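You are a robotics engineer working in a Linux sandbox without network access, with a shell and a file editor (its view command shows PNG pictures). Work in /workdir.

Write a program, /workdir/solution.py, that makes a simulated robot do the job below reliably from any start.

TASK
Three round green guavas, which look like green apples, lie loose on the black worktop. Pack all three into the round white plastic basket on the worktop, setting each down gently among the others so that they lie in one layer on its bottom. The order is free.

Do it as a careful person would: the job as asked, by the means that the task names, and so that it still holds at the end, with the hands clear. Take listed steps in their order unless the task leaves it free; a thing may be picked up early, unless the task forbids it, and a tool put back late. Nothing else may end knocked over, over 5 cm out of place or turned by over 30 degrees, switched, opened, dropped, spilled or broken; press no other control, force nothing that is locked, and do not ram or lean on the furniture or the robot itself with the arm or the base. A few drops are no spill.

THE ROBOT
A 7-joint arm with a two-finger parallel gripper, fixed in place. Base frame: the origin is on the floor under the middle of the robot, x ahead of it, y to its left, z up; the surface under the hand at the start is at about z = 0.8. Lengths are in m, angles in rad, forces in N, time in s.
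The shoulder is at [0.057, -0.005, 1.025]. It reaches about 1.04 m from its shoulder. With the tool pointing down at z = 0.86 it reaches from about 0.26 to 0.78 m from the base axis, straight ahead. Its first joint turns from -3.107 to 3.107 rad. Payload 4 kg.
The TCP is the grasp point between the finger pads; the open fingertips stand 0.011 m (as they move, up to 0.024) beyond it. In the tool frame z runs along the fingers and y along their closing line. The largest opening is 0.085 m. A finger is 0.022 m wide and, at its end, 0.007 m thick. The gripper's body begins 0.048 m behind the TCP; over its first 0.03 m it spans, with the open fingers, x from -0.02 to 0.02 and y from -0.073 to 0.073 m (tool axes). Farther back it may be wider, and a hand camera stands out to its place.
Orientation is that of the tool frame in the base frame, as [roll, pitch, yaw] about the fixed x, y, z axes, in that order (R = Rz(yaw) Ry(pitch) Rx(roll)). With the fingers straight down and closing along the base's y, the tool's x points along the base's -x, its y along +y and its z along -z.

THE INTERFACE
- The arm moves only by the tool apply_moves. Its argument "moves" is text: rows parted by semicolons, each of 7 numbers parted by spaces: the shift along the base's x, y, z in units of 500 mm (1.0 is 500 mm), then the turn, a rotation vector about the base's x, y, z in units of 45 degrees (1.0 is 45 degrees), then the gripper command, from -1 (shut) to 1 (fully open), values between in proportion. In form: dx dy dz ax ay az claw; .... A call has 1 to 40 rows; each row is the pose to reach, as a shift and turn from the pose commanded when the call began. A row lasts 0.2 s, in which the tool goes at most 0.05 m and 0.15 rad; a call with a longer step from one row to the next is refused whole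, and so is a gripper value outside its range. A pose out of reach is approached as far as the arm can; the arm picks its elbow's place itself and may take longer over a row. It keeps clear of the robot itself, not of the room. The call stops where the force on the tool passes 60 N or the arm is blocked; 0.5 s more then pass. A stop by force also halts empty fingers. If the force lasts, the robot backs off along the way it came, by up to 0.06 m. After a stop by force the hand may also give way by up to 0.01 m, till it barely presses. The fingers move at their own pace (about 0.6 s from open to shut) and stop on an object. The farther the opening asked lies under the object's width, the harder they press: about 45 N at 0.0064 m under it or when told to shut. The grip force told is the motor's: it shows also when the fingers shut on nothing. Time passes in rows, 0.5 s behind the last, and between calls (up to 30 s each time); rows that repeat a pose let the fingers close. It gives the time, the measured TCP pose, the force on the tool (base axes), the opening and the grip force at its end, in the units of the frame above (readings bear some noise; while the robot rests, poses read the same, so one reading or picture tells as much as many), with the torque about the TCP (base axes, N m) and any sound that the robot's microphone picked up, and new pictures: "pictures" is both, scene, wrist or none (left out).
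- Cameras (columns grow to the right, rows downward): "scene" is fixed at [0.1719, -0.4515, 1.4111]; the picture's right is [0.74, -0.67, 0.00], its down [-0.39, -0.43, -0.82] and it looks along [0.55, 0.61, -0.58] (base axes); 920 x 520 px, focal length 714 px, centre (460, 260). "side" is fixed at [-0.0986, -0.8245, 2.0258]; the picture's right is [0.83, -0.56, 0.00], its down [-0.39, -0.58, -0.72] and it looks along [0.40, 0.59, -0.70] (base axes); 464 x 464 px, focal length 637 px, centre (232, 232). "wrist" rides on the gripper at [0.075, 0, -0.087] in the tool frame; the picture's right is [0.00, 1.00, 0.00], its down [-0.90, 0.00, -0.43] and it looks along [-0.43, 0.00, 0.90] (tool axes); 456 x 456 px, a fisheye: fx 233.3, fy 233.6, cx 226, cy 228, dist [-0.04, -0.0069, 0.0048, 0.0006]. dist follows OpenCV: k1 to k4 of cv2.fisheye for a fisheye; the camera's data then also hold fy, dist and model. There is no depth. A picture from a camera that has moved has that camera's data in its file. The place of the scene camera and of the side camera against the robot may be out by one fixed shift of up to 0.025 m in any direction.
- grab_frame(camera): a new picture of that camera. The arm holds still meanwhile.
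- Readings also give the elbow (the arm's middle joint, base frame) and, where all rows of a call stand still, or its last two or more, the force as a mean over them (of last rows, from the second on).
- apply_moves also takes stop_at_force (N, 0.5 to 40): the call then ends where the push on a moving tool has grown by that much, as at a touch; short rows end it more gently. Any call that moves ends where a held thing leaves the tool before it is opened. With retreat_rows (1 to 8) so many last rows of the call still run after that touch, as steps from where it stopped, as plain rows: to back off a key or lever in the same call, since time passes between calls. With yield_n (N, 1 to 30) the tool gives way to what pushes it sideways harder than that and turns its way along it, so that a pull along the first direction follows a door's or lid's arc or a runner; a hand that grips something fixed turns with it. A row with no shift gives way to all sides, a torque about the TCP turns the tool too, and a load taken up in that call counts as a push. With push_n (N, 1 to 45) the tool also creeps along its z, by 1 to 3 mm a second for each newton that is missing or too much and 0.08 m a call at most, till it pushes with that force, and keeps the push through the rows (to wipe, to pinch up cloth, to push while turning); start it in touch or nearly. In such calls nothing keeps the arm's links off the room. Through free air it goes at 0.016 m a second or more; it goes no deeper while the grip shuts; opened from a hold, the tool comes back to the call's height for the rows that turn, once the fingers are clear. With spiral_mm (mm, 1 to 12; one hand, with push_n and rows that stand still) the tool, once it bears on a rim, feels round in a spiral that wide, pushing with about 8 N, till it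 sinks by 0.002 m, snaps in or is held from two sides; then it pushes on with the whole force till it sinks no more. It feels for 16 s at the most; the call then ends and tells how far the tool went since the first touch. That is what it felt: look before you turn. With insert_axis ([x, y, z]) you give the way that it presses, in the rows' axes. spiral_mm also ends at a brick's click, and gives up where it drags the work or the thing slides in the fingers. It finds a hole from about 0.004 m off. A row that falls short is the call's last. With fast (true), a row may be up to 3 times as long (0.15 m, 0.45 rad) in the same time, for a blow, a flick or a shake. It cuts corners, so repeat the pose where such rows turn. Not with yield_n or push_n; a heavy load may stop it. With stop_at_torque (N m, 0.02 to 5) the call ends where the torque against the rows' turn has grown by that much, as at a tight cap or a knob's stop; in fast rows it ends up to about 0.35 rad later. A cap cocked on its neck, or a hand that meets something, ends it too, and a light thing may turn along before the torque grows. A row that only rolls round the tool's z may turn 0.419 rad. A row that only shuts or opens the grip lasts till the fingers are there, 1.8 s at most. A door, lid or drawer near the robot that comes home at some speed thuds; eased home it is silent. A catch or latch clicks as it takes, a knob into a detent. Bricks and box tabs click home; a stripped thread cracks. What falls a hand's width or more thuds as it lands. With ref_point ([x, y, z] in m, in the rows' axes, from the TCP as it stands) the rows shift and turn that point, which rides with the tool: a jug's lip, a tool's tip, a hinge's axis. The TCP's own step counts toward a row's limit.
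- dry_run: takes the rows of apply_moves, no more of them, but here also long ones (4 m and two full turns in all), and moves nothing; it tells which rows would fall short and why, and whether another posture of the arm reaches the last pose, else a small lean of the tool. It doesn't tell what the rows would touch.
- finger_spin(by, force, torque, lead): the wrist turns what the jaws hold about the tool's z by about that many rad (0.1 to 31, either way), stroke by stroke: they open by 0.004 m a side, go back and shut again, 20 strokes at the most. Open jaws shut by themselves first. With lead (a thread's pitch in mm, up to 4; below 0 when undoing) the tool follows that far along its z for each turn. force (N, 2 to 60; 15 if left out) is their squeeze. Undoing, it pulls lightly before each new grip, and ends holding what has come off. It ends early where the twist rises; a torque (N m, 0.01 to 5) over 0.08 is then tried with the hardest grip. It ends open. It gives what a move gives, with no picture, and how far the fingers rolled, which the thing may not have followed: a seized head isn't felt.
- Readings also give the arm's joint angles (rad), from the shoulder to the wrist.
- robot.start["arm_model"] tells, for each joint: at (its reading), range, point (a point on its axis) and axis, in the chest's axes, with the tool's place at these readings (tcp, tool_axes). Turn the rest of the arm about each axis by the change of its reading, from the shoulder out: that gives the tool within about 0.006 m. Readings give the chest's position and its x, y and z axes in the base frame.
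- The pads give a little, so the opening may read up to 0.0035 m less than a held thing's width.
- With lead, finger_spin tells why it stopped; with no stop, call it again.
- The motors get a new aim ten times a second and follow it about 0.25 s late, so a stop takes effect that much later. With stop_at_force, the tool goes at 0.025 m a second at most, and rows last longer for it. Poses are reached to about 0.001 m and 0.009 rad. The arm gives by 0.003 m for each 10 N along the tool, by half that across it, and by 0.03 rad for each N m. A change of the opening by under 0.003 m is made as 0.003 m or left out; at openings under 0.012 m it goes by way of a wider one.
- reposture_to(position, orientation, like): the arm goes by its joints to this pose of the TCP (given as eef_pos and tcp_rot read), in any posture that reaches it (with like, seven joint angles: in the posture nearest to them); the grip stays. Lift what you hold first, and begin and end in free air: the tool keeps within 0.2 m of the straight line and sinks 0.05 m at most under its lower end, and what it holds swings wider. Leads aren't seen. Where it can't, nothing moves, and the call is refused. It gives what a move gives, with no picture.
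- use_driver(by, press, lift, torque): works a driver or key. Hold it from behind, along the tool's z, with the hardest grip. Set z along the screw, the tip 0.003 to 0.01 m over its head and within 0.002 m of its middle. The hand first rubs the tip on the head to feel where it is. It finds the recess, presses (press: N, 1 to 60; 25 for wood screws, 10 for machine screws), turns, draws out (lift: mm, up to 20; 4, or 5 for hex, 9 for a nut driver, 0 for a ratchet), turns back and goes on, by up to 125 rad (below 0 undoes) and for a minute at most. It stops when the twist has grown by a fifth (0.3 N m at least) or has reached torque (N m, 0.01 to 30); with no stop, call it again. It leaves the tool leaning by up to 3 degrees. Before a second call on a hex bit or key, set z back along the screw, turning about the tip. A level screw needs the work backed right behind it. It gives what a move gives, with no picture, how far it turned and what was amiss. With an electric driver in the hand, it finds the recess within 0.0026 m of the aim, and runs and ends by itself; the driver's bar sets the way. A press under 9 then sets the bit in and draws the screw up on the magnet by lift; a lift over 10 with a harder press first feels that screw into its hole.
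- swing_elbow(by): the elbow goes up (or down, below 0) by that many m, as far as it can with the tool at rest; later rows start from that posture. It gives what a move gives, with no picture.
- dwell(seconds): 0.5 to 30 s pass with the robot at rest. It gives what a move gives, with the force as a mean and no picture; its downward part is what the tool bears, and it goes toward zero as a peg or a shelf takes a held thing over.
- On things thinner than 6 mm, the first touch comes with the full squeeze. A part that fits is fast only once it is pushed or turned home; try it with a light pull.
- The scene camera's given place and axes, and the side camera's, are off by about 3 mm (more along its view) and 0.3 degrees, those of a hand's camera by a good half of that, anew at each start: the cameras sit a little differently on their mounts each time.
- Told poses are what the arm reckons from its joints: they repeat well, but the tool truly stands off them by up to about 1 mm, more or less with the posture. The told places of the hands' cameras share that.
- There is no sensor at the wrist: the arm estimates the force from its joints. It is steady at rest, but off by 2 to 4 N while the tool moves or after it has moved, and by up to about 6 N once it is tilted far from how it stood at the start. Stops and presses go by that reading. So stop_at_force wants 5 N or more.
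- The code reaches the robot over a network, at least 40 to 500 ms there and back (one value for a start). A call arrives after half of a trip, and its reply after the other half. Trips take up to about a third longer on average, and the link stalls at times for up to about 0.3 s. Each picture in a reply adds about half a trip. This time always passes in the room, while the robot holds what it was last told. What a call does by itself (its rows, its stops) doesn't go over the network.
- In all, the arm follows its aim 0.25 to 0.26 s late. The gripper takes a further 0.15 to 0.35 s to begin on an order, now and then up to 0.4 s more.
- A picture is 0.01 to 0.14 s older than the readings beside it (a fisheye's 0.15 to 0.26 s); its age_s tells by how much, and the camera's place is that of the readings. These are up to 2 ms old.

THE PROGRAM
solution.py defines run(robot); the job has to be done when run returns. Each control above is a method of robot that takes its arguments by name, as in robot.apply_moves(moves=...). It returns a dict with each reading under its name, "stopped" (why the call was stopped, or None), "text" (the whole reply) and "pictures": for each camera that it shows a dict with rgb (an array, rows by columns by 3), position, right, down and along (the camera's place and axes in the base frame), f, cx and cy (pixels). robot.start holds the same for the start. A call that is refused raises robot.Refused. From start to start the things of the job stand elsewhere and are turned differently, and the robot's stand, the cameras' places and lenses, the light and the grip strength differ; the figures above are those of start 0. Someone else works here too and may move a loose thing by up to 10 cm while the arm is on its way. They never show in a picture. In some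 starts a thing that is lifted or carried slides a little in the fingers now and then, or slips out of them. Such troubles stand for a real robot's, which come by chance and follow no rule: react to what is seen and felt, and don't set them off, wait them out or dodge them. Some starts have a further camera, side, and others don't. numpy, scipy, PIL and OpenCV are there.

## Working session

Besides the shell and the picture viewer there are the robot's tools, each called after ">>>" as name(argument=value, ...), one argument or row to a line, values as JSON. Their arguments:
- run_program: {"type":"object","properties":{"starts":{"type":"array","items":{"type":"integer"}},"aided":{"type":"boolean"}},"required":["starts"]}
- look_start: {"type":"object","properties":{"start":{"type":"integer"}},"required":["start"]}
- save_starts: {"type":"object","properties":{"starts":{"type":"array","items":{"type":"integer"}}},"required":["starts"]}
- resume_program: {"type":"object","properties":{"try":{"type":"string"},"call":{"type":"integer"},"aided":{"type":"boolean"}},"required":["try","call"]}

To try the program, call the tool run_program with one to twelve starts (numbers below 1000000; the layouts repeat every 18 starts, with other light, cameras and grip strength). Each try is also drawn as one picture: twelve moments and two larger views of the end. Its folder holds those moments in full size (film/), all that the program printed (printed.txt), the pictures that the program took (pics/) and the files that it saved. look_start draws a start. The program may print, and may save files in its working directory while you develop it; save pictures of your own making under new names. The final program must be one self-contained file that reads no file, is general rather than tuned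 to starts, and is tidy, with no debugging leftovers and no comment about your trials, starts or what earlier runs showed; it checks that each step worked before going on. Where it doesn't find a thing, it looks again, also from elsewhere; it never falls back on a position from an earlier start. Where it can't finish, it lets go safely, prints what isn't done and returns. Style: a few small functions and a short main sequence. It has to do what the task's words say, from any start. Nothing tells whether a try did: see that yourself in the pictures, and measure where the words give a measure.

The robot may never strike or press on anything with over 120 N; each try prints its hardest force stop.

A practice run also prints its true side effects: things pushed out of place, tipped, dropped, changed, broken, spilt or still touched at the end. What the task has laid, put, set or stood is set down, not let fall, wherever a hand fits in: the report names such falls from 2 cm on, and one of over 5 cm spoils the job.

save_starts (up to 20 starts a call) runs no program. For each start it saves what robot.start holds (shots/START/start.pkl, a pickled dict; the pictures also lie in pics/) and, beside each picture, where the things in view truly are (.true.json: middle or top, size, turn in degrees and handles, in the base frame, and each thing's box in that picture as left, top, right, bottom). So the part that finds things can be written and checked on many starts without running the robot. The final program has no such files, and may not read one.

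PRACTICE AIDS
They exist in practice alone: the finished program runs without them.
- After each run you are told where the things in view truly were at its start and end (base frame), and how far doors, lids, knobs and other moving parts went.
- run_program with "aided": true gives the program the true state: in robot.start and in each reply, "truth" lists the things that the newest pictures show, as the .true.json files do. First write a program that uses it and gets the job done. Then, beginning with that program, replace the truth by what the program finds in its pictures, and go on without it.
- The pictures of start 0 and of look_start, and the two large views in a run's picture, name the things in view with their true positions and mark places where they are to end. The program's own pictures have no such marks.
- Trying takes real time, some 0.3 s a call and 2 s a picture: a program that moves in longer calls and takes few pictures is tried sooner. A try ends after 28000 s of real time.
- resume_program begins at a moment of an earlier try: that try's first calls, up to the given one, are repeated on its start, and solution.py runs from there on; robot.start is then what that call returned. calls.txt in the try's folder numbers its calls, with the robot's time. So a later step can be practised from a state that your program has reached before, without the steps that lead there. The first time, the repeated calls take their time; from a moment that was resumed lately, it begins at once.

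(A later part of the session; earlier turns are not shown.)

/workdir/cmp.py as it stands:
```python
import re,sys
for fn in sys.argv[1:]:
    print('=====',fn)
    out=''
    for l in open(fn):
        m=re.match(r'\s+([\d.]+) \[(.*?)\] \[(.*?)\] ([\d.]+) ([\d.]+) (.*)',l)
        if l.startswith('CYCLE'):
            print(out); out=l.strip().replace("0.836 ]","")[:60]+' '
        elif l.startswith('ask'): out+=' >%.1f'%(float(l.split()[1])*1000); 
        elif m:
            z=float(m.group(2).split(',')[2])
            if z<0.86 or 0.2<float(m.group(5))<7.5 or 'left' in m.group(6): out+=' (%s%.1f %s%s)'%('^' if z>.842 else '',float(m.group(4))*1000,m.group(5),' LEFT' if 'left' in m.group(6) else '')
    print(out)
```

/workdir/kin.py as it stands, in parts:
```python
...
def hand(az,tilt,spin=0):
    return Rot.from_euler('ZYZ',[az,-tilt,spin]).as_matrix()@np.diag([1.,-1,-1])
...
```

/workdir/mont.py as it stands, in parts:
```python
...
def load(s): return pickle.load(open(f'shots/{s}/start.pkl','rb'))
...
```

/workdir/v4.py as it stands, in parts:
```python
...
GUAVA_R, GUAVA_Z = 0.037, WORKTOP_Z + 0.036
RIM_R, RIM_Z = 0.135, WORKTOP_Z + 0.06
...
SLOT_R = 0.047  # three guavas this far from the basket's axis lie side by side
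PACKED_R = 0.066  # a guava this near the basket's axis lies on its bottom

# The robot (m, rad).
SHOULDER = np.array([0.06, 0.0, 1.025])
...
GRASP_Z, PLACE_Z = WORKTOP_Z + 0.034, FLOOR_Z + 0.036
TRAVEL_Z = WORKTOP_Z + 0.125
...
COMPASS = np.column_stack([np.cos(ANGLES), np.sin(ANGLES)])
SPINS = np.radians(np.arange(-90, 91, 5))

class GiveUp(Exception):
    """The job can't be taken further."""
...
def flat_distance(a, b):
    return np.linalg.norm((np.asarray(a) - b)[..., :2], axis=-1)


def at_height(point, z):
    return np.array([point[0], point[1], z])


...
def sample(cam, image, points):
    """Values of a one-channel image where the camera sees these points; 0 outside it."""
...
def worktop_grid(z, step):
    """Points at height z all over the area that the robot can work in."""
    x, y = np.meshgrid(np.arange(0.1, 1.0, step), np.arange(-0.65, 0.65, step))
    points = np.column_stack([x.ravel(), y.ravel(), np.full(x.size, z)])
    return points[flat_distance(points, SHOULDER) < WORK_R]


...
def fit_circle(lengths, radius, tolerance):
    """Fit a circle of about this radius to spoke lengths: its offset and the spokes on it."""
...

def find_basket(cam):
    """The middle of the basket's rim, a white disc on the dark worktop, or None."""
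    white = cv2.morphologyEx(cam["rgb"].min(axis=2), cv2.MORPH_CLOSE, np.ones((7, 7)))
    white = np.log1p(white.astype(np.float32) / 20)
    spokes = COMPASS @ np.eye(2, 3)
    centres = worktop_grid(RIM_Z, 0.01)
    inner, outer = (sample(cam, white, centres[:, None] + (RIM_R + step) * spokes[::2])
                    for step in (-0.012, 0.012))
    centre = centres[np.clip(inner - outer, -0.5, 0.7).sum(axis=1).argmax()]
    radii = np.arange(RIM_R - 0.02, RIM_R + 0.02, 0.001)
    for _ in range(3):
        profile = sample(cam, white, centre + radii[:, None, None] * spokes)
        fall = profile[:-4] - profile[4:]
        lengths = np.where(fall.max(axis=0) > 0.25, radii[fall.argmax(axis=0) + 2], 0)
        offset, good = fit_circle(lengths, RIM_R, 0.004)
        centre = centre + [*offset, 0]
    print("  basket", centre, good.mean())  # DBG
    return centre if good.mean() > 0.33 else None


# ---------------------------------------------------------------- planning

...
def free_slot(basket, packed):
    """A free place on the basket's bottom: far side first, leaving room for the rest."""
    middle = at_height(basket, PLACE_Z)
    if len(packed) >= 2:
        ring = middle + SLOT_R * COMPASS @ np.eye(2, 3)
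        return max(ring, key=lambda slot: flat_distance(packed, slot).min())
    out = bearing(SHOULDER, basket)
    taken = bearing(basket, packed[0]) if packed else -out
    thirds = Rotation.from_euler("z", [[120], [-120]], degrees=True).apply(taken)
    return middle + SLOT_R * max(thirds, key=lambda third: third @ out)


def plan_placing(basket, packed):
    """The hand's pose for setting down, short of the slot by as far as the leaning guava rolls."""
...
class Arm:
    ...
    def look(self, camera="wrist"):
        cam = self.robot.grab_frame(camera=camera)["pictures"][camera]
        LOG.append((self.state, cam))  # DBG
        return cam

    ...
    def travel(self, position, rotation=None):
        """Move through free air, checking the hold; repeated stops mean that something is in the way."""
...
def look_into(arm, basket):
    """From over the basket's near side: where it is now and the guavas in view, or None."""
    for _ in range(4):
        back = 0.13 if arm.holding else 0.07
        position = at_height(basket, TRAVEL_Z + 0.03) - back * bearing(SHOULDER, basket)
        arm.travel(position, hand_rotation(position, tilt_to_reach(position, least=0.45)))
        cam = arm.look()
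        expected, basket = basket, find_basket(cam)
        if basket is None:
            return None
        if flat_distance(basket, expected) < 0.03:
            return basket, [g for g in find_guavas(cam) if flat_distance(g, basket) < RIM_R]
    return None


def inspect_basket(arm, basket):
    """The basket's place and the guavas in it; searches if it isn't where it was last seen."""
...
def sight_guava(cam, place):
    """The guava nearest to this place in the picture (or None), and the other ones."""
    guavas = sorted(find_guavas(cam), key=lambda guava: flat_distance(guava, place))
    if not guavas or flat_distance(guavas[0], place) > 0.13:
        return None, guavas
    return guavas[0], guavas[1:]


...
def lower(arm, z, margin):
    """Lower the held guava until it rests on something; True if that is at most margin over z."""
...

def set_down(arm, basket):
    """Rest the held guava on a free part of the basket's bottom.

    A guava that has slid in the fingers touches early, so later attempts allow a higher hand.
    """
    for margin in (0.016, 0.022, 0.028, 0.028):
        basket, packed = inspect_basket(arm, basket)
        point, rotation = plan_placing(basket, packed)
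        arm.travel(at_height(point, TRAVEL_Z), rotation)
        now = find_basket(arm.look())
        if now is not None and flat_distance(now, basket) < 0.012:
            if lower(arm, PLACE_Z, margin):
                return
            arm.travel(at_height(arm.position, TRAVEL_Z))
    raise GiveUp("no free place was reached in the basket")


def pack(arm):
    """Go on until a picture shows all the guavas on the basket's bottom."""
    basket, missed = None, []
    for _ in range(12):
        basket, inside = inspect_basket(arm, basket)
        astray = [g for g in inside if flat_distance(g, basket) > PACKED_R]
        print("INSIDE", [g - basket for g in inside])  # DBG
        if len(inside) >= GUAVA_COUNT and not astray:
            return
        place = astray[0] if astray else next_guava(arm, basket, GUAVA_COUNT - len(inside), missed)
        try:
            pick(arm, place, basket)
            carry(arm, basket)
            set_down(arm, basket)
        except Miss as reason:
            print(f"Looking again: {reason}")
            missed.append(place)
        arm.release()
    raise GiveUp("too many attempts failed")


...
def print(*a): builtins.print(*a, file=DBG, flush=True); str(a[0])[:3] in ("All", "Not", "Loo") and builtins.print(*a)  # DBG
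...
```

View /workdir/t.png

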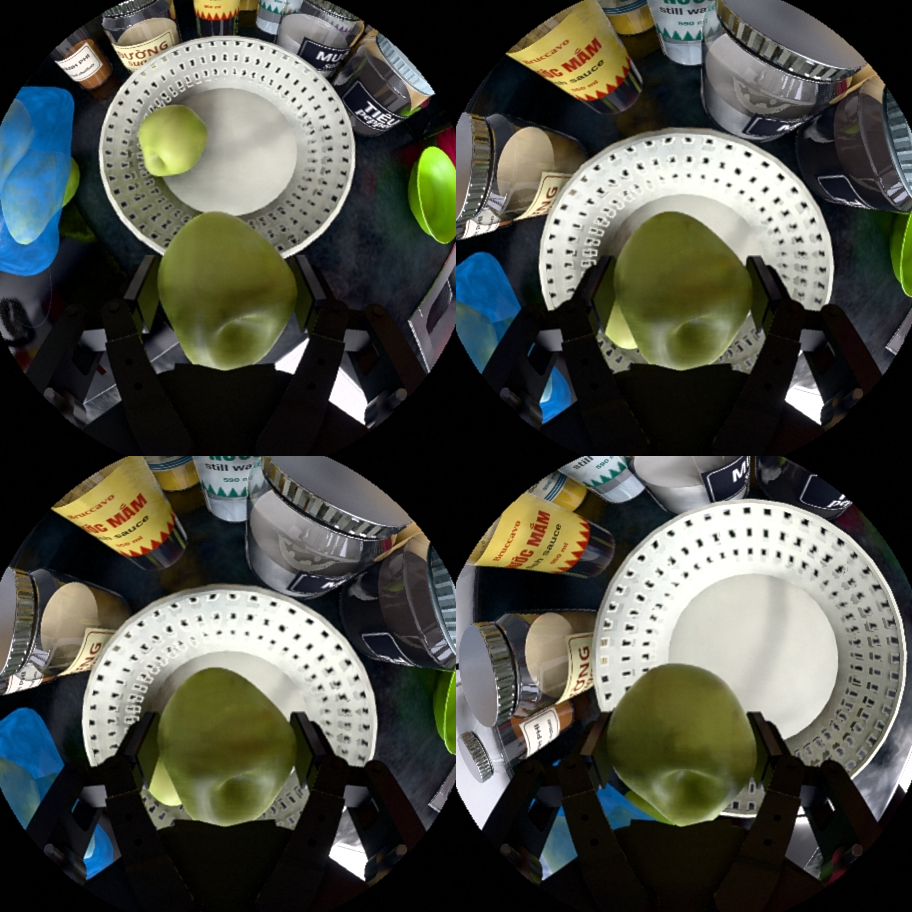

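```bash
cd /workdir && cp v4.py v5.py && python - <<'EOF'
s=open('v5.py').read()
a=s.index('def find_basket(cam):'); b=s.index('# ---------------------------------------------------------------- planning')
new='''def fit_rim(cam, white, centre):
    """The share of the basket's rim that shows round this rough middle, and the exact middle."""
    radii = np.arange(RIM_R - 0.02, RIM_R + 0.02, 0.001)
    for _ in range(3):
        profile = sample(cam, white, centre + radii[:, None, None] * LEVEL_SPOKES)
        fall = profile[:-4] - profile[4:]
        lengths = np.where(fall.max(axis=0) > 0.25, radii[fall.argmax(axis=0) + 2], 0)
        offset, good = fit_circle(lengths, RIM_R, 0.004)
        centre = centre + [*offset, 0]
    return good.mean(), centre


def find_basket(cam, near=None):
    """The middle of the basket's rim, a white disc on the dark worktop, or None."""
    white = cv2.morphologyEx(cam["rgb"].min(axis=2), cv2.MORPH_CLOSE, np.ones((7, 7)))
    white = np.log1p(white.astype(np.float32) / 20)
    centres = worktop_grid(RIM_Z, 0.01)
    if near is not None:
        centres = centres[flat_distance(centres, near) < MOVED_BY]
    inner, outer = (sample(cam, white, centres[:, None] + (RIM_R + step) * LEVEL_SPOKES[::2])
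                    for step in (-0.012, 0.012))
    scores, rims = np.clip(inner - outer, -0.5, 0.7).sum(axis=1), []
    for _ in range(4):
        centre = centres[scores.argmax()]
        scores[flat_distance(centres, centre) < 0.04] = -np.inf
        rims.append(fit_rim(cam, white, centre))
    share, centre = max(rims, key=lambda rim: rim[0])
    print("  basket", centre, share, [round(r[0], 2) for r in rims])  # DBG
    return centre if share > 0.4 else None


'''
s=s[:a]+new+s[b:]
s=s.replace('SPINS = np','LEVEL_SPOKES = COMPASS @ np.eye(2, 3)\nSPINS = np',1)
s=s.replace('middle + SLOT_R * COMPASS @ np.eye(2, 3)','middle + SLOT_R * LEVEL_SPOKES')
s=s.replace("PACKED_R = 0.066  # a guava this near the basket's axis lies on its bottom\n","PACKED_R = 0.066  # a guava this near the basket's axis lies on its bottom\nMOVED_BY = 0.13  # a thing is sought this far from where it was last seen\n")
s=s.replace('flat_distance(guavas[0], place) > 0.13','flat_distance(guavas[0], place) > MOVED_BY')
s=s.replace('expected, basket = basket, find_basket(cam)','expected, basket = basket, find_basket(cam, near=basket)')
s=s.replace('now = find_basket(arm.look())','now = find_basket(arm.look(), near=basket)')
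open('v5.py','w').write(s)
EOF
cat > t_b.py <<'EOF'
import pickle, sys, glob, re, numpy as np, cv2, time
import v5 as S
last=[None]
def pr(*a): last[0]=a
S.print = pr
from multiprocessing import Pool
def job(d):
    L = pickle.load(open(d+'/log.pkl','rb'))
    b=[l for l in open(d+'/dbg.txt') if l.startswith('  basket')][1]
    B=np.array([float(x) for x in re.search(r'\[(.*?)\]',b).group(1).split()])
    out=[]
    for i,(st,cam) in enumerate(L):
        p=np.array(st['eef_pos'])
        kind = 'look' if min(np.linalg.norm(p-np.array(q)) for q,_ in S.LOOKOUTS)<0.005 else 'near' if S.flat_distance(p,B)<0.14 else None
        if not kind: continue
        S.find_basket(cam); g=last[0]
        if kind=='near':
            S.find_basket(cam,near=B); n=last[0]
        else: n=g
        out.append((d[-8:],i,kind,np.round(p,2).tolist(),st['width'],round(S.flat_distance(g[1],B),4),round(g[2],2),round(S.flat_distance(n[1],B),4),round(n[2],2),[float(x) for x in g[3]]))
    return out
if __name__=='__main__':
    ds=[d for d in sorted(glob.glob('runs/030_*')+glob.glob('runs/029_*')+glob.glob('runs/017_*')) if glob.glob(d+'/log.pkl')]
    R=sum(Pool(2).map(job,ds),[])
    pickle.dump(R,open('t_b.pkl','wb'))
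    for kind in('look','near'):
        r=[x for x in R if x[2]==kind]
        ok=[x for x in r if x[5]<0.015]; bad=[x for x in r if x[5]>=0.015]
        print(kind,len(r),'right',len(ok),'share pct',np.percentile([x[6] for x in ok],[0,5,50]),'err max',max(x[5] for x in ok))
        print(' wrong',len(bad),sorted([x[6] for x in bad])[-10:])
        for x in sorted(bad,key=lambda x:-x[6])[:6]: print('   ',x)
        print(' near-mode err',max(x[7] for x in r), 'share min',min(x[8] for x in r))
EOF
time python t_b.py
```

```text
look 145 right 102 share pct [0.32  0.331 0.82 ] err max 0.0128
 wrong 43 [np.float64(0.33), np.float64(0.35), np.float64(0.35), np.float64(0.35), np.float64(0.35), np.float64(0.35), np.float64(0.37), np.float64(0.38), np.float64(0.38), np.float64(0.4)]
    ('_start32', 16, 'look', [0.39, 0.21, 0.94], 0.085, np.float64(0.4577), np.float64(0.4), np.float64(0.4577), np.float64(0.4), [0.4, 0.28, 0.23, 0.22])
    ('_start29', 3, 'look', [0.39, 0.21, 0.94], 0.0851, np.float64(0.4521), np.float64(0.38), np.float64(0.4521), np.float64(0.38), [0.3, 0.38, 0.22, 0.32])
    ('_start31', 3, 'look', [0.39, 0.21, 0.94], 0.0851, np.float64(0.7569), np.float64(0.38), np.float64(0.7569), np.float64(0.38), [0.25, 0.38, 0.28, 0.18])
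    ('_start20', 29, 'look', [0.39, 0.21, 0.94], 0.0852, np.float64(0.4446), np.float64(0.37), np.float64(0.4446), np.float64(0.37), [0.37, 0.27, 0.2, 0.22])
    ('art33303', 3, 'look', [0.39, 0.21, 0.94], 0.0852, np.float64(0.741), np.float64(0.35), np.float64(0.741), np.float64(0.35), [0.28, 0.25, 0.2, 0.35])
    ('_start27', 3, 'look', [0.39, 0.21, 0.94], 0.0853, np.float64(0.4397), np.float64(0.35), np.float64(0.4397), np.float64(0.35), [0.35, 0.25, 0.22, 0.22])
 near-mode err 0.7826 share min 0.22
near 242 right 242 share pct [0.45 0.6  0.77] err max 0.0052
 wrong 0 []
 near-mode err 0.0052 share min 0.45
real	0m13.912s
user	0m23.353s
sys	0m3.179s
```

```bash
cd /workdir && python - <<'EOF'
import pickle,numpy as np
R=pickle.load(open('t_b.pkl','rb'))
r=[x for x in R if x[2]=='look']
for y in (-0.04,0.21,-0.22):
    q=[x for x in r if abs(x[3][1]-y)<0.02]
    print(y,len(q),sorted((float(x[6]),bool(x[5]<0.015)) for x in q)[:8], '...', sorted((float(x[6]),bool(x[5]<0.015)) for x in q)[-5:])
EOF
python cmp.py runs/030_*/dbg.txt | cut -c1-230; grep -c Looking runs/030_*/dbg.txt
```

```text
-0.04 95 [(0.62, True), (0.62, True), (0.63, True), (0.65, True), (0.65, True), (0.65, True), (0.67, True), (0.67, True)] ... [(0.88, True), (0.88, True), (0.88, True), (0.88, True), (0.88, True)]
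0.21 50 [(0.22, False), (0.23, False), (0.25, False), (0.25, False), (0.27, False), (0.27, False), (0.27, False), (0.27, False)] ... [(0.35, True), (0.37, False), (0.38, False), (0.38, False), (0.4, False)]
-0.22 0 [] ... []
===== runs/030_start18/dbg.txt

CYCLE [ 0.6323 -0.0059  0.834 ] w 77.7 dir 39  (85.2 0.0) >67.2 (70.8 13.7) (^70.4 12.2) (70.4 12.8) >85.0 (85.2 0.1)
CYCLE [ 0.6627 -0.1782  0.834 ] w 78.9 dir 88  (85.2 0.0) >68.4 (72.0 13.7) (^72.0 13.0) (^71.6 12.4) >85.0 (^85.2 0.5)
CYCLE [0.4659 0.1984 0.834 ] w 78.4 dir 86  (85.2 0.1) >67.9 (72.4 15.0) (^72.0 13.7) (^72.0 13.9) >85.0 (^85.2 0.0)
===== runs/030_start19/dbg.txt

CYCLE [ 0.6153 -0.0887  0.834 ] w 79.1 dir 80  (85.2 0.0) >68.6 (72.4 15.4) (^72.1 13.9) (^72.1 13.4) >85.0 (^85.2 0.1)
CYCLE [0.4899 0.0655 0.834 ] w 78.6 dir 83  (85.2 0.1) >68.1 (72.1 15.1) (^71.6 14.1) (72.1 13.4) >85.0 (^85.2 0.1)
CYCLE [0.3147 0.2249 0.834 ] w 78.1 dir 31  (85.2 0.1) >67.6 (72.1 14.1) (^71.6 13.6) (^71.6 13.4) >85.0 (^85.2 0.0)
===== runs/030_start20/dbg.txt

CYCLE [ 0.575  -0.0035  0.834 ] w 78.9 dir 124  (85.2 0.2) >68.4 (73.3 10.3) (^73.3 10.1) (73.3 9.3) >85.0 (85.2 0.0)
CYCLE [ 0.5946 -0.1835  0.834 ] w 78.4 dir 65  (85.2 0.0) >67.9 (73.6 11.3) (^73.3 11.2) (^72.8 10.0) >85.0 (^85.2 0.0)
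CYCLE [0.3922 0.1724 0.834 ] w 78.2 dir 107  (85.2 0.1) >67.7 (73.6 11.9) (^73.3 11.1) (^73.3 10.8) >85.0 (^85.2 0.1)
===== runs/030_start24/dbg.txt

CYCLE [ 0.5695 -0.1079  0.834 ] w 77.8 dir 17  (85.1 0.1) >67.3 (70.1 15.1) (^70.1 10.8) (^70.1 11.1) >85.0 (^85.1 0.2)
CYCLE [0.4869 0.0607 0.834 ] w 77.9 dir 133  (85.1 0.0) >67.4 (69.6 13.7) (^70.4 10.9) (70.1 11.4) >85.0 (85.1 0.1)
CYCLE [0.3452 0.1751 0.834 ] w 78.1 dir 126  (85.1 0.1) >67.6 (70.4 11.4) (^70.1 10.1) (^69.6 8.9) >85.0 (^85.1 0.0)
===== runs/030_start25/dbg.txt

CYCLE [ 0.5849 -0.0894  0.834 ] w 78.6 dir 125  (85.1 0.1) >68.1 (73.6 11.0) (^73.3 10.8) (^73.0 9.3) >85.0 (^85.1 0.0)
CYCLE [ 0.5256 -0.1782  0.834 ] w 77.8 dir 49  (85.1 0.1) >67.3 (73.0 11.8) (^73.0 11.1) (73.0 10.4) >85.0 (85.1 0.0)
CYCLE [0.3094 0.1696 0.834 ] w 77.8 dir 74  (85.1 0.1) >67.3 (73.3 11.7) (^73.3 11.0) (^73.3 11.4) >85.0 (^85.1 0.1)
===== runs/030_start26/dbg.txt

CYCLE [ 0.5595 -0.1465  0.834 ] w 78.3 dir 8  (85.1 0.0) >67.8 (71.8 15.7) (^71.0 14.6) (^71.0 13.6) >85.0 (^85.1 0.0)
CYCLE [ 0.4334 -0.2101  0.834 ] w 78.5 dir 70  (85.1 0.0) >68.0 (71.0 12.9) (^70.7 11.8) (70.7 11.7) >85.0 (85.1 0.0)
===== runs/030_start27/dbg.txt

CYCLE [ 0.6143 -0.0734  0.834 ] w 78.6 dir 92  (85.3 0.0) >68.1 (71.2 14.6) (^70.8 12.6) (^70.8 13.6) >85.0 (^85.3 1.0)
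CYCLE [0.5352 0.0115 0.834 ] w 77.7 dir 61  (85.3 0.1) >67.2 (69.6 15.1) (^69.6 12.3) (69.6 13.0) >85.0 (^85.3 1.0)
CYCLE [0.4509 0.1099 0.834 ] w 78.4 dir 155  (85.3 0.1) >67.9 (70.8 15.9) (^70.8 15.2) (^70.4 11.2) >85.0 (^85.3 0.0)
===== runs/030_start28/dbg.txt

CYCLE [0.4505 0.027  0.834 ] w 78.0 dir 49  (85.2 0.1) >67.5 (70.9 17.2) (^70.5 15.9) (70.5 16.9) >85.0 (85.2 1.1)
CYCLE [ 0.5221 -0.165   0.834 ] w 78.5 dir 35  (84.8 0.0) >68.0 (71.2 14.4) (^70.9 12.6) (^70.9 12.9) >85.0 (^85.2 1.1)
CYCLE [0.3491 0.1673 0.834 ] w 78.3 dir 95  (85.2 0.0) >67.8 (71.6 17.1) (^71.2 15.3) (^71.2 15.9) >85.0 (^85.2 0.1)
===== runs/030_start29/dbg.txt

CYCLE [0.5138 0.0165 0.834 ] w 78.5 dir 152  (85.1 0.1) >68.0 (72.0 15.7) (^71.6 14.6) (^70.7 11.6) >85.0 (^85.1 0.4)
CYCLE [0.3284 0.2145 0.834 ] w 78.8 dir 33  (85.1 0.1) >68.3 (72.4 15.3) (^72.4 15.3) (^72.0 14.4) >85.0 (^85.1 0.2)
CYCLE [ 0.4496 -0.1935  0.834 ] w 79.0 dir 33  (85.1 0.1) >68.5 (72.0 13.8) (^71.6 10.7) (^71.6 11.4) >85.0 (^84.8 0.0)
===== runs/030_start30/dbg.txt

CYCLE [0.4754 0.0922 0.834 ] w 77.9 dir 62  (85.2 0.0) >67.4 (71.6 14.3) (^71.6 13.8) (71.6 14.4) >85.0 (85.2 0.4)
CYCLE [ 0.5581 -0.1194  0.834 ] w 78.6 dir 146  (84.8 0.1) >68.1 (72.4 14.6) (^72.4 13.8) (^72.4 13.7) >85.0 (^85.2 0.1)
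CYCLE [0.3154 0.2341 0.834 ] w 78.5 dir 32  (85.2 0.1) >68.0 (72.0 15.7) (^71.6 12.9) (^71.6 12.6) >85.0 (^84.8 0.1)
===== runs/030_start31/dbg.txt
 (^85.1 0.3)
CYCLE [ 0.6698 -0.0663  0.834 ] w 78.6 dir 93  (85.1 0.1) >68.1 (72.3 15.1) (^72.0 12.9) (^72.0 13.3) >85.0 (^85.1 0.9)
CYCLE [0.5787 0.0796 0.834 ] w 77.6 dir 33  (85.1 0.1) >67.1 (72.0 15.4) (^71.7 14.9) (71.0 16.0) >85.0 (85.1 0.1)
CYCLE [0.3179 0.2871 0.834 ] w 78.2 dir 143  (85.1 0.0) >67.7 (72.3 15.4) (^72.0 14.4) (^72.0 14.8) >85.0 (^85.1 0.0)
===== runs/030_start32/dbg.txt

CYCLE [ 0.5642 -0.0105  0.834 ] w 78.4 dir 163  (85.0 0.1) >67.9 (72.9 11.3) (^72.9 10.3) (72.9 10.3) >85.0 (85.0 0.1)
CYCLE [ 0.6275 -0.229   0.834 ] w 78.4 dir 23  (85.0 0.1) >67.9 (73.7 11.4) (^73.3 10.6) (^73.3 11.4) >85.0 (^85.0 0.2)
CYCLE [0.425  0.1488 0.834 ] w 78.2 dir 137  (85.0 0.1) >67.7 (73.3 11.3) (^73.3 11.3) (^73.3 10.8) >85.0 (^85.0 0.0)
runs/030_start18/dbg.txt:0
runs/030_start19/dbg.txt:0
runs/030_start20/dbg.txt:0
runs/030_start24/dbg.txt:0
runs/030_start25/dbg.txt:0
runs/030_start26/dbg.txt:0
runs/030_start27/dbg.txt:0
runs/030_start28/dbg.txt:0
runs/030_start29/dbg.txt:0
runs/030_start30/dbg.txt:0
runs/030_start31/dbg.txt:0
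runs/030_start32/dbg.txt:0
```

```bash
cd /workdir && python - <<'EOF'
s=open('v5.py').read()
s=s.replace("return centre if share > 0.4 else None","return centre if share > (0.5 if near is None else 0.35) else None")
open('v5.py','w').write(s)
EOF
cat > e_tail_slip.py <<'EOF'


class Wrap:
    def __init__(s, robot, drops):
        s.r, s.drops, s.n, s.cycle = robot, drops, 0, 0
    def __getattr__(s, name):
        return getattr(s.r, name)
    def apply_moves(s, moves, **o):
        rows = [r.split() for r in moves.split(";")]
        if float(rows[0][-1]) < 0.95:
            s.n += 1
            if s.n == 1: s.cycle += 1
            if s.drops.get(s.cycle) == s.n:
                print("DROP", s.cycle, s.n)
                k = max(0, len(rows) // 2 - 2)
                for r in rows[k:k + 3]: r[-1] = "1"
                moves = "; ".join(" ".join(r) for r in rows)
        else:
            s.n = 0
        return s.r.apply_moves(moves=moves, **o)

_run, _next, _set = run, next_guava, set_down
def run(robot):
    rng = np.random.default_rng(int(abs(robot.start["eef_pos"][0]) * 1e4))
    def off():
        a = rng.uniform(0, 6.28); return 0.1 * np.array([np.cos(a), np.sin(a), 0])
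    def next2(*a):
        o = off(); print("FAKE guava", o); return _next(*a) + o
    def set2(arm, basket):
        o = off(); o[0] = -abs(o[0]); print("FAKE basket", o); return _set(arm, basket + o)
    globals().update(next_guava=next2, set_down=set2)
    _run(Wrap(robot, {1: 3, 3: int(rng.integers(4, 8))}))
EOF
cat v5.py e_tail_slip.py > solution.py
```

```text
(no output)
```

>>> run_program(
  starts=[26,2,13,7],
  aided=true,
)

```text
start 26: the program ran to its end; ended at 321 s after 187 calls; force stops 0; side effects: guava on the floor; guava was dropped, not set down; picture: runs/031_start26/film.png
truly, at the start (base frame, m): guava middle [0.559, -0.148, 0.835], turned 16.0 degrees; guava basket top [0.735, 0.035, 0.804], turned -135.0 degrees; guava middle [0.433, -0.211, 0.833], turned -84.0 degrees; guava middle [0.301, 0.159, 0.835], turned 32.0 degrees; second ring key middle [0.385, 0.237, 0.806], slid to -0.0 (shut 0.0, open 0.002); hob plus key middle [0.3, 0.322, 0.806], slid to -0.0 (shut 0.0, open 0.002); hob power key middle [0.258, 0.364, 0.806], slid to -0.0 (shut 0.0, open 0.002); bag of greens middle [0.689, 0.31, 0.893]; plastic basket middle [0.735, 0.035, 0.83], turned -135.0 degrees; hob minus key middle [0.216, 0.407, 0.806], slid to -0.0 (shut 0.0, open 0.002); bag of dried onions middle [0.481, 0.088, 1.46], turned -135.0 degrees
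truly, at the end (base frame, m): guava middle [0.725, 0.01, 0.834], turned 67.0 degrees; guava basket top [0.741, 0.036, 0.804], turned -139.0 degrees; guava middle [0.801, 0.037, 0.837], turned -3.0 degrees; guava middle [0.302, -0.16, 0.037], turned -123.0 degrees; plastic bowl middle [0.707, -0.283, 0.827], turned -135.0 degrees; flask carrying handle middle [0.721, -0.381, 1.027], turned to 0.0 degrees (shut -130.0, open 0.0); pepper jar lid middle [0.829, -0.153, 0.944], turned -100.0 degrees; vacuum flask middle [0.782, -0.395, 0.972], turned -120.0 degrees; pepper jar middle [0.829, -0.153, 0.874], turned -100.0 degrees; plastic basket middle [0.741, 0.036, 0.83], turned -139.0 degrees
truly, parts that move: second ring key slides from 0 (shut) to 2 (open) mm: -0 at the start, -0 to -0 on the way, -0 at the end; hob plus key slides from 0 (shut) to 2 (open) mm: -0 at the start, -0 to -0 on the way, -0 at the end; hob power key slides from 0 (shut) to 2 (open) mm: -0 at the start, -0 to -0 on the way, -0 at the end; hob minus key slides from 0 (shut) to 2 (open) mm: -0 at the start, -0 to -0 on the way, -0 at the end; flask carrying handle turns from -130 (shut) to 0 (open) degrees: 0 at the start, 0 to 0 on the way, 0 at the end; kettle switch turns from 0 (shut) to 14 (open) degrees: 0 at the start, 0 to 0 on the way, 0 at the end; first ring key slides from 0 (shut) to 2 (open) mm: -0 at the start, -0 to -0 on the way, -0 at the end
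Looking again: the guava isn't in the hand
Looking again: the guava isn't in the hand
Not all guavas are packed: no further guava was found

start 2: the program ran to its end; ended at 245 s after 158 calls; force stops 0; side effects: guava was dropped, not set down; guava was let fall 10 cm into its place; picture: runs/031_start2/film.png
truly, at the start (base frame, m): guava middle [0.594, -0.185, 0.835], turned 73.0 degrees; guava basket top [0.771, 0.071, 0.804], turned -135.0 degrees; guava middle [0.574, -0.006, 0.833], turned 145.0 degrees; guava middle [0.393, 0.17, 0.835], turned -63.0 degrees; second ring key middle [0.421, 0.272, 0.806], slid to -0.0 (shut 0.0, open 0.002); bag of dried onions middle [0.516, 0.124, 1.46], turned -135.0 degrees; hob plus key middle [0.336, 0.357, 0.806], slid to -0.0 (shut 0.0, open 0.002); hob power key middle [0.293, 0.4, 0.806], slid to -0.0 (shut 0.0, open 0.002)
truly, at the end (base frame, m): guava middle [0.739, 0.069, 0.839], turned 77.0 degrees; guava basket top [0.782, 0.071, 0.804], turned -129.0 degrees; guava middle [0.817, 0.045, 0.836], turned 136.0 degrees; guava middle [0.798, 0.119, 0.839], turned -1.0 degrees; plastic basket middle [0.782, 0.071, 0.83], turned -129.0 degrees; sugar jar lid middle [0.912, 0.184, 0.944], turned -85.0 degrees; pepper jar lid middle [0.865, -0.118, 0.944], turned -100.0 degrees; salt jar lid middle [0.938, -0.035, 0.944], turned -60.0 degrees; sugar jar middle [0.912, 0.184, 0.874], turned -85.0 degrees; pepper jar middle [0.865, -0.118, 0.874], turned -100.0 degrees; salt jar middle [0.938, -0.035, 0.874], turned -60.0 degrees; fish sauce bottle middle [0.983, 0.099, 0.934], turned -95.0 degrees; bag of greens middle [0.724, 0.345, 0.893]; fish sauce bottle cap middle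 [0.983, 0.099, 1.063], turned -95.0 degrees; fried shallots jar middle [0.903, 0.288, 0.88], turned -75.0 degrees; sealed still water bottle middle [1.018, 0.007, 0.935], turned -95.0 degrees
truly, parts that move: second ring key slides from 0 (shut) to 2 (open) mm: -0 at the start, -0 to -0 on the way, -0 at the end; hob plus key slides from 0 (shut) to 2 (open) mm: -0 at the start, -0 to -0 on the way, -0 at the end; hob power key slides from 0 (shut) to 2 (open) mm: -0 at the start, -0 to -0 on the way, -0 at the end; hob minus key slides from 0 (shut) to 2 (open) mm: -0 at the start, -0 to -0 on the way, -0 at the end; flask carrying handle turns from -130 (shut) to 0 (open) degrees: 0 at the start, 0 to 0 on the way, 0 at the end; first ring key slides from 0 (shut) to 2 (open) mm: -0 at the start, -0 to -0 on the way, -0 at the end; kettle switch turns from 0 (shut) to 14 (open) degrees: 0 at the start, 0 to 0 on the way, 0 at the end
Looking again: the guava isn't in the hand
Looking again: the guava isn't in the hand
All three guavas lie on the basket's bottom.

start 13: the program ran to its end; ended at 288 s after 165 calls; force stops 0; side effects: guava on the floor; guava was dropped, not set down; guava was let fall 79 cm into its place; picture: runs/031_start13/film.png
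truly, at the start (base frame, m): guava middle [0.67, -0.067, 0.835], turned -80.0 degrees; guava basket top [0.806, 0.106, 0.804], turned -135.0 degrees; guava middle [0.579, 0.081, 0.833], turned 55.0 degrees; guava middle [0.318, 0.287, 0.835], turned -23.0 degrees; second ring key middle [0.456, 0.308, 0.806], slid to -0.0 (shut 0.0, open 0.002); hob plus key middle [0.371, 0.393, 0.806], slid to -0.0 (shut 0.0, open 0.002); hob power key middle [0.329, 0.435, 0.806], slid to -0.0 (shut 0.0, open 0.002); plastic basket middle [0.806, 0.106, 0.83], turned -135.0 degrees; bag of greens middle [0.759, 0.38, 0.893]
truly, at the end (base frame, m): guava middle [0.276, -0.028, 0.044], turned -143.0 degrees; guava basket top [0.807, 0.106, 0.804], turned -136.0 degrees; guava middle [0.84, 0.089, 0.836], turned 124.0 degrees; guava middle [0.804, 0.155, 0.839], turned -120.0 degrees; plastic bowl middle [0.778, -0.212, 0.827], turned -135.0 degrees; flask carrying handle middle [0.791, -0.311, 1.027], turned to 0.0 degrees (shut -130.0, open 0.0); vacuum flask middle [0.853, -0.325, 0.972], turned -120.0 degrees; tap spout middle [0.576, -0.624, 1.049], turned to -50.0 degrees (shut -50.0, open 55.0)
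truly, parts that move: second ring key slides from 0 (shut) to 2 (open) mm: -0 at the start, -0 to -0 on the way, -0 at the end; hob plus key slides from 0 (shut) to 2 (open) mm: -0 at the start, -0 to -0 on the way, -0 at the end; hob power key slides from 0 (shut) to 2 (open) mm: -0 at the start, -0 to -0 on the way, -0 at the end; hob minus key slides from 0 (shut) to 2 (open) mm: -0 at the start, -0 to -0 on the way, -0 at the end; flask carrying handle turns from -130 (shut) to 0 (open) degrees: 0 at the start, 0 to 0 on the way, 0 at the end; first ring key slides from 0 (shut) to 2 (open) mm: -0 at the start, -0 to -0 on the way, -0 at the end; tap spout turns from -50 (shut) to 55 (open) degrees: -50 at the start, -50 to -50 on the way, -50 at the end; kettle switch turns from 0 (shut) to 14 (open) degrees: 0 at the start, 0 to 0 on the way, 0 at the end
Looking again: the guava isn't in the hand
Looking again: the guava isn't in the hand
Not all guavas are packed: no further guava was found

start 7: the program ran to its end; ended at 238 s after 152 calls; force stops 0; side effects: guava was dropped, not set down; guava was let fall 8 cm into its place; picture: runs/031_start7/film.png
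truly, at the start (base frame, m): guava middle [0.582, -0.09, 0.835], turned 142.0 degrees; guava basket top [0.735, 0.035, 0.804], turned -135.0 degrees; guava middle [0.523, -0.178, 0.833], turned 70.0 degrees; guava middle [0.308, 0.168, 0.835], turned -98.0 degrees; second ring key middle [0.385, 0.237, 0.806], slid to -0.0 (shut 0.0, open 0.002); bag of dried onions middle [0.481, 0.088, 1.46], turned -135.0 degrees; hob plus key middle [0.3, 0.322, 0.806], slid to -0.0 (shut 0.0, open 0.002); hob power key middle [0.258, 0.364, 0.806], slid to -0.0 (shut 0.0, open 0.002); plastic basket middle [0.735, 0.035, 0.83], turned -135.0 degrees; bag of greens middle [0.689, 0.31, 0.893]
truly, at the end (base frame, m): guava middle [0.758, 0.087, 0.834], turned 144.0 degrees; guava basket top [0.737, 0.034, 0.804], turned -135.0 degrees; guava middle [0.771, -0.02, 0.838], turned 76.0 degrees; guava middle [0.705, 0.031, 0.839], turned -67.0 degrees; plastic basket middle [0.737, 0.034, 0.83], turned -135.0 degrees; sugar jar lid middle [0.877, 0.149, 0.944], turned -85.0 degrees; pepper jar lid middle [0.829, -0.153, 0.944], turned -100.0 degrees; salt jar lid middle [0.902, -0.071, 0.944], turned -60.0 degrees; sugar jar middle [0.877, 0.149, 0.874], turned -85.0 degrees; pepper jar middle [0.829, -0.153, 0.874], turned -100.0 degrees; salt jar middle [0.902, -0.071, 0.874], turned -60.0 degrees; fish sauce bottle middle [0.948, 0.064, 0.934], turned -95.0 degrees; bag of greens middle [0.689, 0.31, 0.893]; fish sauce bottle cap middle [0.948, 0.064, 1.063], turned -95.0 degrees; fried shallots jar middle [0.868, 0.253, 0.88], turned -75.0 degrees; net of ginger middle [0.876, 0.261, 1.061], turned -45.0 degrees
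truly, parts that move: second ring key slides from 0 (shut) to 2 (open) mm: -0 at the start, -0 to -0 on the way, -0 at the end; hob plus key slides from 0 (shut) to 2 (open) mm: -0 at the start, -0 to -0 on the way, -0 at the end; hob power key slides from 0 (shut) to 2 (open) mm: -0 at the start, -0 to -0 on the way, -0 at the end; hob minus key slides from 0 (shut) to 2 (open) mm: -0 at the start, -0 to -0 on the way, -0 at the end; flask carrying handle turns from -130 (shut) to 0 (open) degrees: 0 at the start, 0 to 0 on the way, 0 at the end; first ring key slides from 0 (shut) to 2 (open) mm: -0 at the start, -0 to -0 on the way, -0 at the end; kettle switch turns from 0 (shut) to 14 (open) degrees: 0 at the start, 0 to 0 on the way, 0 at the end
Looking again: the guava isn't in the hand
Looking again: the guava isn't in the hand
All three guavas lie on the basket's bottom.
```

```bash
cd /workdir && for s in 26 13 2 7; do echo == $s; grep -A2 -E "DROP" runs/031_start$s/dbg.txt | cut -c1-200;  grep -E "CYCLE|INSIDE|loose" runs/031_start$s/dbg.txt | cut -c1-200; done
```

```text
== 26
DROP 1 3
    67.3 [0.5857, -0.0851, 0.9251] [0.7, -2.0, -0.9] 0.0673 0.2  []
ask 0.06761591317901997
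--
DROP 3 5
    209.3 [0.6095, 0.0308, 0.9551] [-0.3, -1.2, -0.2] 0.0681 0.0  ['heard: thud']
ask 0.06761006070536747
INSIDE []
  loose [array([ 0.5583, -0.1481,  0.836 ]), array([0.3003, 0.1613, 0.836 ]), array([ 0.4324, -0.2035,  0.836 ])]
CYCLE [ 0.4334 -0.2102  0.834 ] w 78.1 dir 70
INSIDE []
  loose [array([ 0.559 , -0.1478,  0.836 ]), array([0.2998, 0.1612, 0.836 ]), array([ 0.476 , -0.1709,  0.836 ])]
CYCLE [ 0.559  -0.1467  0.834 ] w 75.4 dir 108
INSIDE [array([-0.0101, -0.0264, -0.024 ])]
  loose [array([ 0.479 , -0.1725,  0.836 ]), array([0.3008, 0.1614, 0.836 ])]
CYCLE [0.301  0.1608 0.834 ] w 78.1 dir 23
INSIDE [array([-0.014 , -0.0264, -0.024 ])]
  loose [array([ 0.4795, -0.1722,  0.836 ])]
CYCLE [ 0.478  -0.1756  0.834 ] w 78.7 dir 17
INSIDE [array([-0.0166, -0.0276, -0.024 ]), array([ 0.0593,  0.    , -0.024 ])]
  loose []
== 13
DROP 1 3
    70.7 [0.6138, 0.0861, 0.924] [0.3, -2.1, -2.8] 0.0671 0.0  []
ask 0.0675605501603009
--
DROP 3 4
    187.3 [0.6596, 0.1696, 0.9547] [1.1, -1.3, -3.3] 0.0683 0.2  ['heard: thud, thud']
ask 0.0680833025114126
INSIDE []
  loose [array([ 0.67  , -0.0633,  0.836 ]), array([0.5779, 0.0812, 0.836 ]), array([0.3172, 0.2886, 0.836 ])]
CYCLE [0.5787 0.0814 0.834 ] w 78.1 dir 33
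INSIDE []
  loose [array([ 0.6701, -0.0634,  0.836 ]), array([0.633 , 0.0373, 0.836 ]), array([0.3173, 0.2889, 0.836 ])]
CYCLE [0.6335 0.0381 0.834 ] w 77.2 dir 88
INSIDE [array([ 0.0331, -0.0168, -0.024 ])]
  loose [array([ 0.6701, -0.0634,  0.836 ]), array([0.3172, 0.2889, 0.836 ])]
CYCLE [ 0.6701 -0.0648  0.834 ] w 78.6 dir 94
INSIDE [array([ 0.0335, -0.0169, -0.024 ])]
  loose [array([0.3171, 0.2889, 0.836 ])]
CYCLE [0.3167 0.2889 0.834 ] w 78.6 dir 148
INSIDE [array([ 0.0331, -0.0176, -0.024 ]), array([-0.0036,  0.05  , -0.024 ])]
  loose []
== 2
DROP 1 3
    60.0 [0.5883, -0.0008, 0.9254] [-0.2, -1.3, -2.9] 0.0681 0.1  []
ask 0.06811623407794017
--
DROP 3 6
    174.6 [0.7739, 0.1162, 0.9248] [-1.4, 0.0, 0.2] 0.0673 0.1  ['heard: thud']
ask 0.0670135355485874
INSIDE []
  loose [array([ 0.5926, -0.1872,  0.836 ]), array([ 0.5732, -0.0055,  0.836 ]), array([0.3901, 0.1692, 0.836 ])]
CYCLE [ 0.5734 -0.0062  0.834 ] w 78.6 dir 119
INSIDE []
  loose [array([ 0.5925, -0.1875,  0.836 ]), array([ 0.6388, -0.0069,  0.836 ]), array([0.3899, 0.1689, 0.836 ])]
CYCLE [ 0.6388 -0.008   0.834 ] w 76.3 dir 129
INSIDE [array([ 0.032 , -0.0176, -0.024 ])]
  loose [array([ 0.5927, -0.1875,  0.836 ]), array([0.3902, 0.1691, 0.836 ])]
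CYCLE [ 0.5926 -0.186   0.834 ] w 77.5 dir 65
INSIDE [array([-0.0398, -0.0007, -0.024 ]), array([ 0.0328, -0.0172, -0.024 ])]
  loose [array([0.3902, 0.1694, 0.836 ])]
CYCLE [0.3917 0.1695 0.834 ] w 78.5 dir 102
INSIDE [array([-0.0444, -0.0029, -0.024 ]), array([ 0.0153,  0.0504, -0.024 ]), array([ 0.0356, -0.0256, -0.024 ])]
== 7
DROP 1 3
    52.2 [0.5981, -0.1028, 0.925] [-3.0, -2.1, -1.4] 0.0684 0.0  []
ask 0.06768195137274836
--
DROP 3 7
    166.9 [0.7545, -0.0028, 0.8849] [-0.9, -1.0, -0.5] 0.0672 0.2  []
ask 0.06681337355411494
INSIDE []
  loose [array([ 0.5829, -0.0909,  0.836 ]), array([ 0.5258, -0.1786,  0.836 ]), array([0.2999, 0.1738, 0.836 ])]
CYCLE [ 0.5234 -0.1792  0.834 ] w 78.2 dir 48
INSIDE []
  loose [array([ 0.5618, -0.1203,  0.836 ]), array([ 0.5829, -0.2061,  0.836 ]), array([0.2994, 0.1749, 0.836 ])]
CYCLE [ 0.5611 -0.1255  0.834 ] w 80.7 dir 61
INSIDE [array([ 0.021 ,  0.0444, -0.024 ])]
  loose [array([ 0.5827, -0.2054,  0.836 ]), array([0.2989, 0.1741, 0.836 ])]
CYCLE [ 0.5831 -0.2075  0.834 ] w 77.3 dir 13
INSIDE [array([ 0.0333, -0.0548, -0.024 ]), array([ 0.02  ,  0.0529, -0.024 ])]
  loose [array([0.2999, 0.1762, 0.836 ])]
CYCLE [0.3078 0.1682 0.834 ] w 78.0 dir 69
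INSIDE [array([ 0.0333, -0.0552, -0.024 ]), array([-0.0318, -0.0022, -0.024 ]), array([ 0.0214,  0.054 , -0.024 ])]
```

View /workdir/runs/031_start13/film.png

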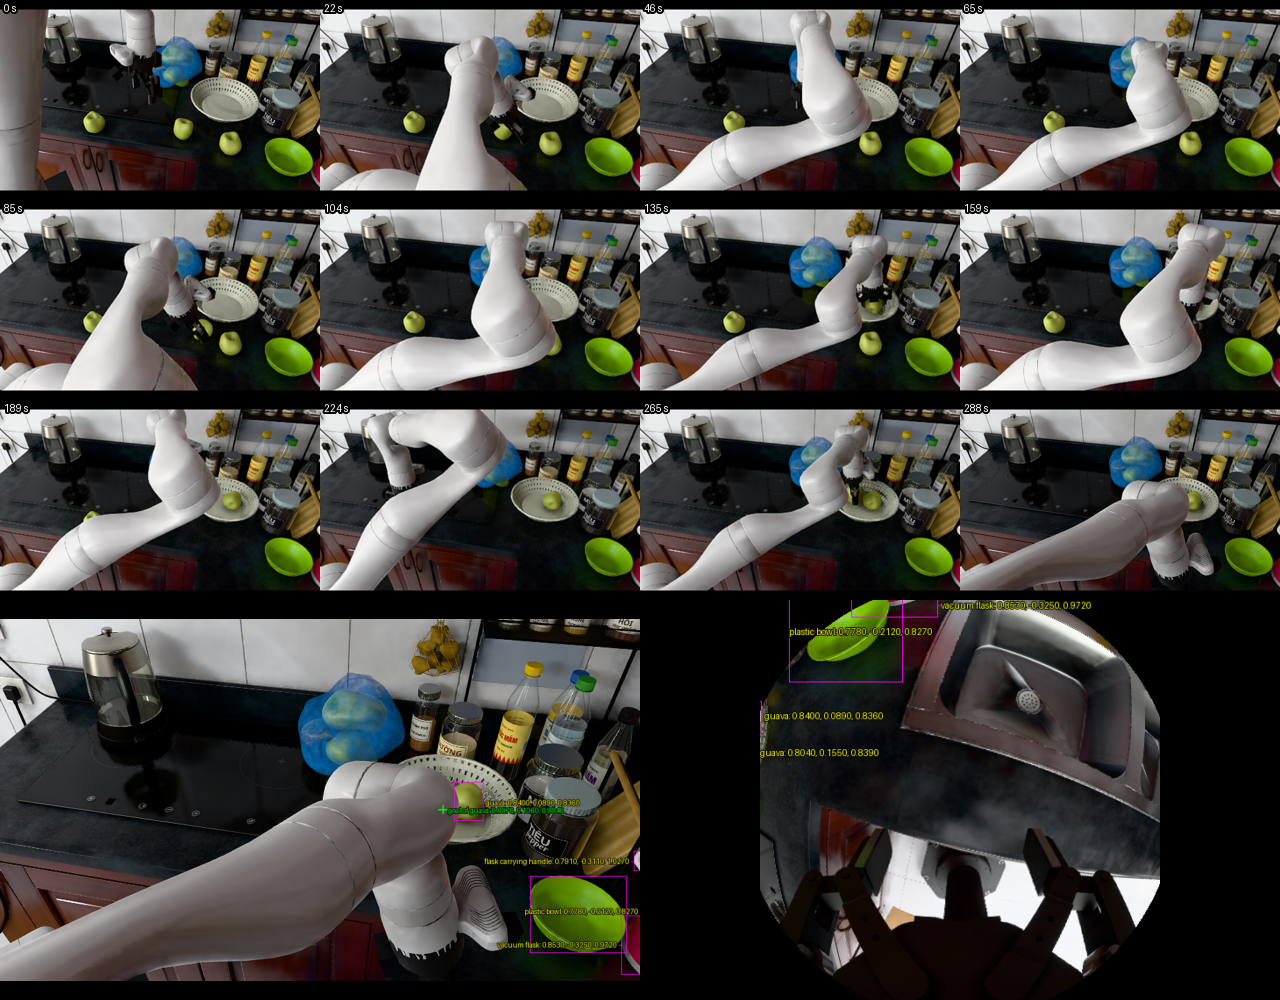

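```bash
cd /workdir && python - <<'EOF'
s=open('v5.py').read()
a=s.index('def set_down(arm, basket):'); b=s.index('def pack(arm):')
new='''def set_down(arm, basket, packed):
    """Rest the held guava on a free part of the basket's bottom; look again if anything has moved.

    A guava that has slid in the fingers touches early, so later attempts allow a higher hand.
    """
    for margin in (0.016, 0.022, 0.028, 0.028):
        point, rotation = plan_placing(basket, packed)
        arm.travel(at_height(point, TRAVEL_Z), rotation)
        now = find_basket(arm.look(), near=basket)
        if now is not None and flat_distance(now, basket) < 0.012:
            if lower(arm, PLACE_Z, margin):
                return
            arm.travel(at_height(arm.position, TRAVEL_Z))
        basket, packed = inspect_basket(arm, basket)
    raise GiveUp("no free place was reached in the basket")


'''
s=s[:a]+new+s[b:]
s=s.replace("            set_down(arm, basket)\n","            set_down(arm, basket, [g for g in inside if g is not place])\n")
s=s.replace("back = 0.13 if arm.holding else 0.07","back = RIM_R + 1.2 * GUAVA_R if arm.holding else 0.07")
open('v5.py','w').write(s)
t=open('e_tail_slip.py').read()
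t=t.replace('''    def set2(arm, basket):
        o = off(); o[0] = -abs(o[0]); print("FAKE basket", o); return _set(arm, basket + o)''','''    def set2(arm, basket, packed):
        o = off(); o[0] = -abs(o[0]); print("FAKE basket", o); return _set(arm, basket + o, [g + o for g in packed])''')
t=t.replace("{1: 3, 3: int(rng.integers(4, 8))}","{1: 2}")
open('e_tail_slip.py','w').write(t)
EOF
cat v5.py e_tail_slip.py > solution.py; diff v4.py v5.py | grep -c '^[<>]'
```

```text
55
```

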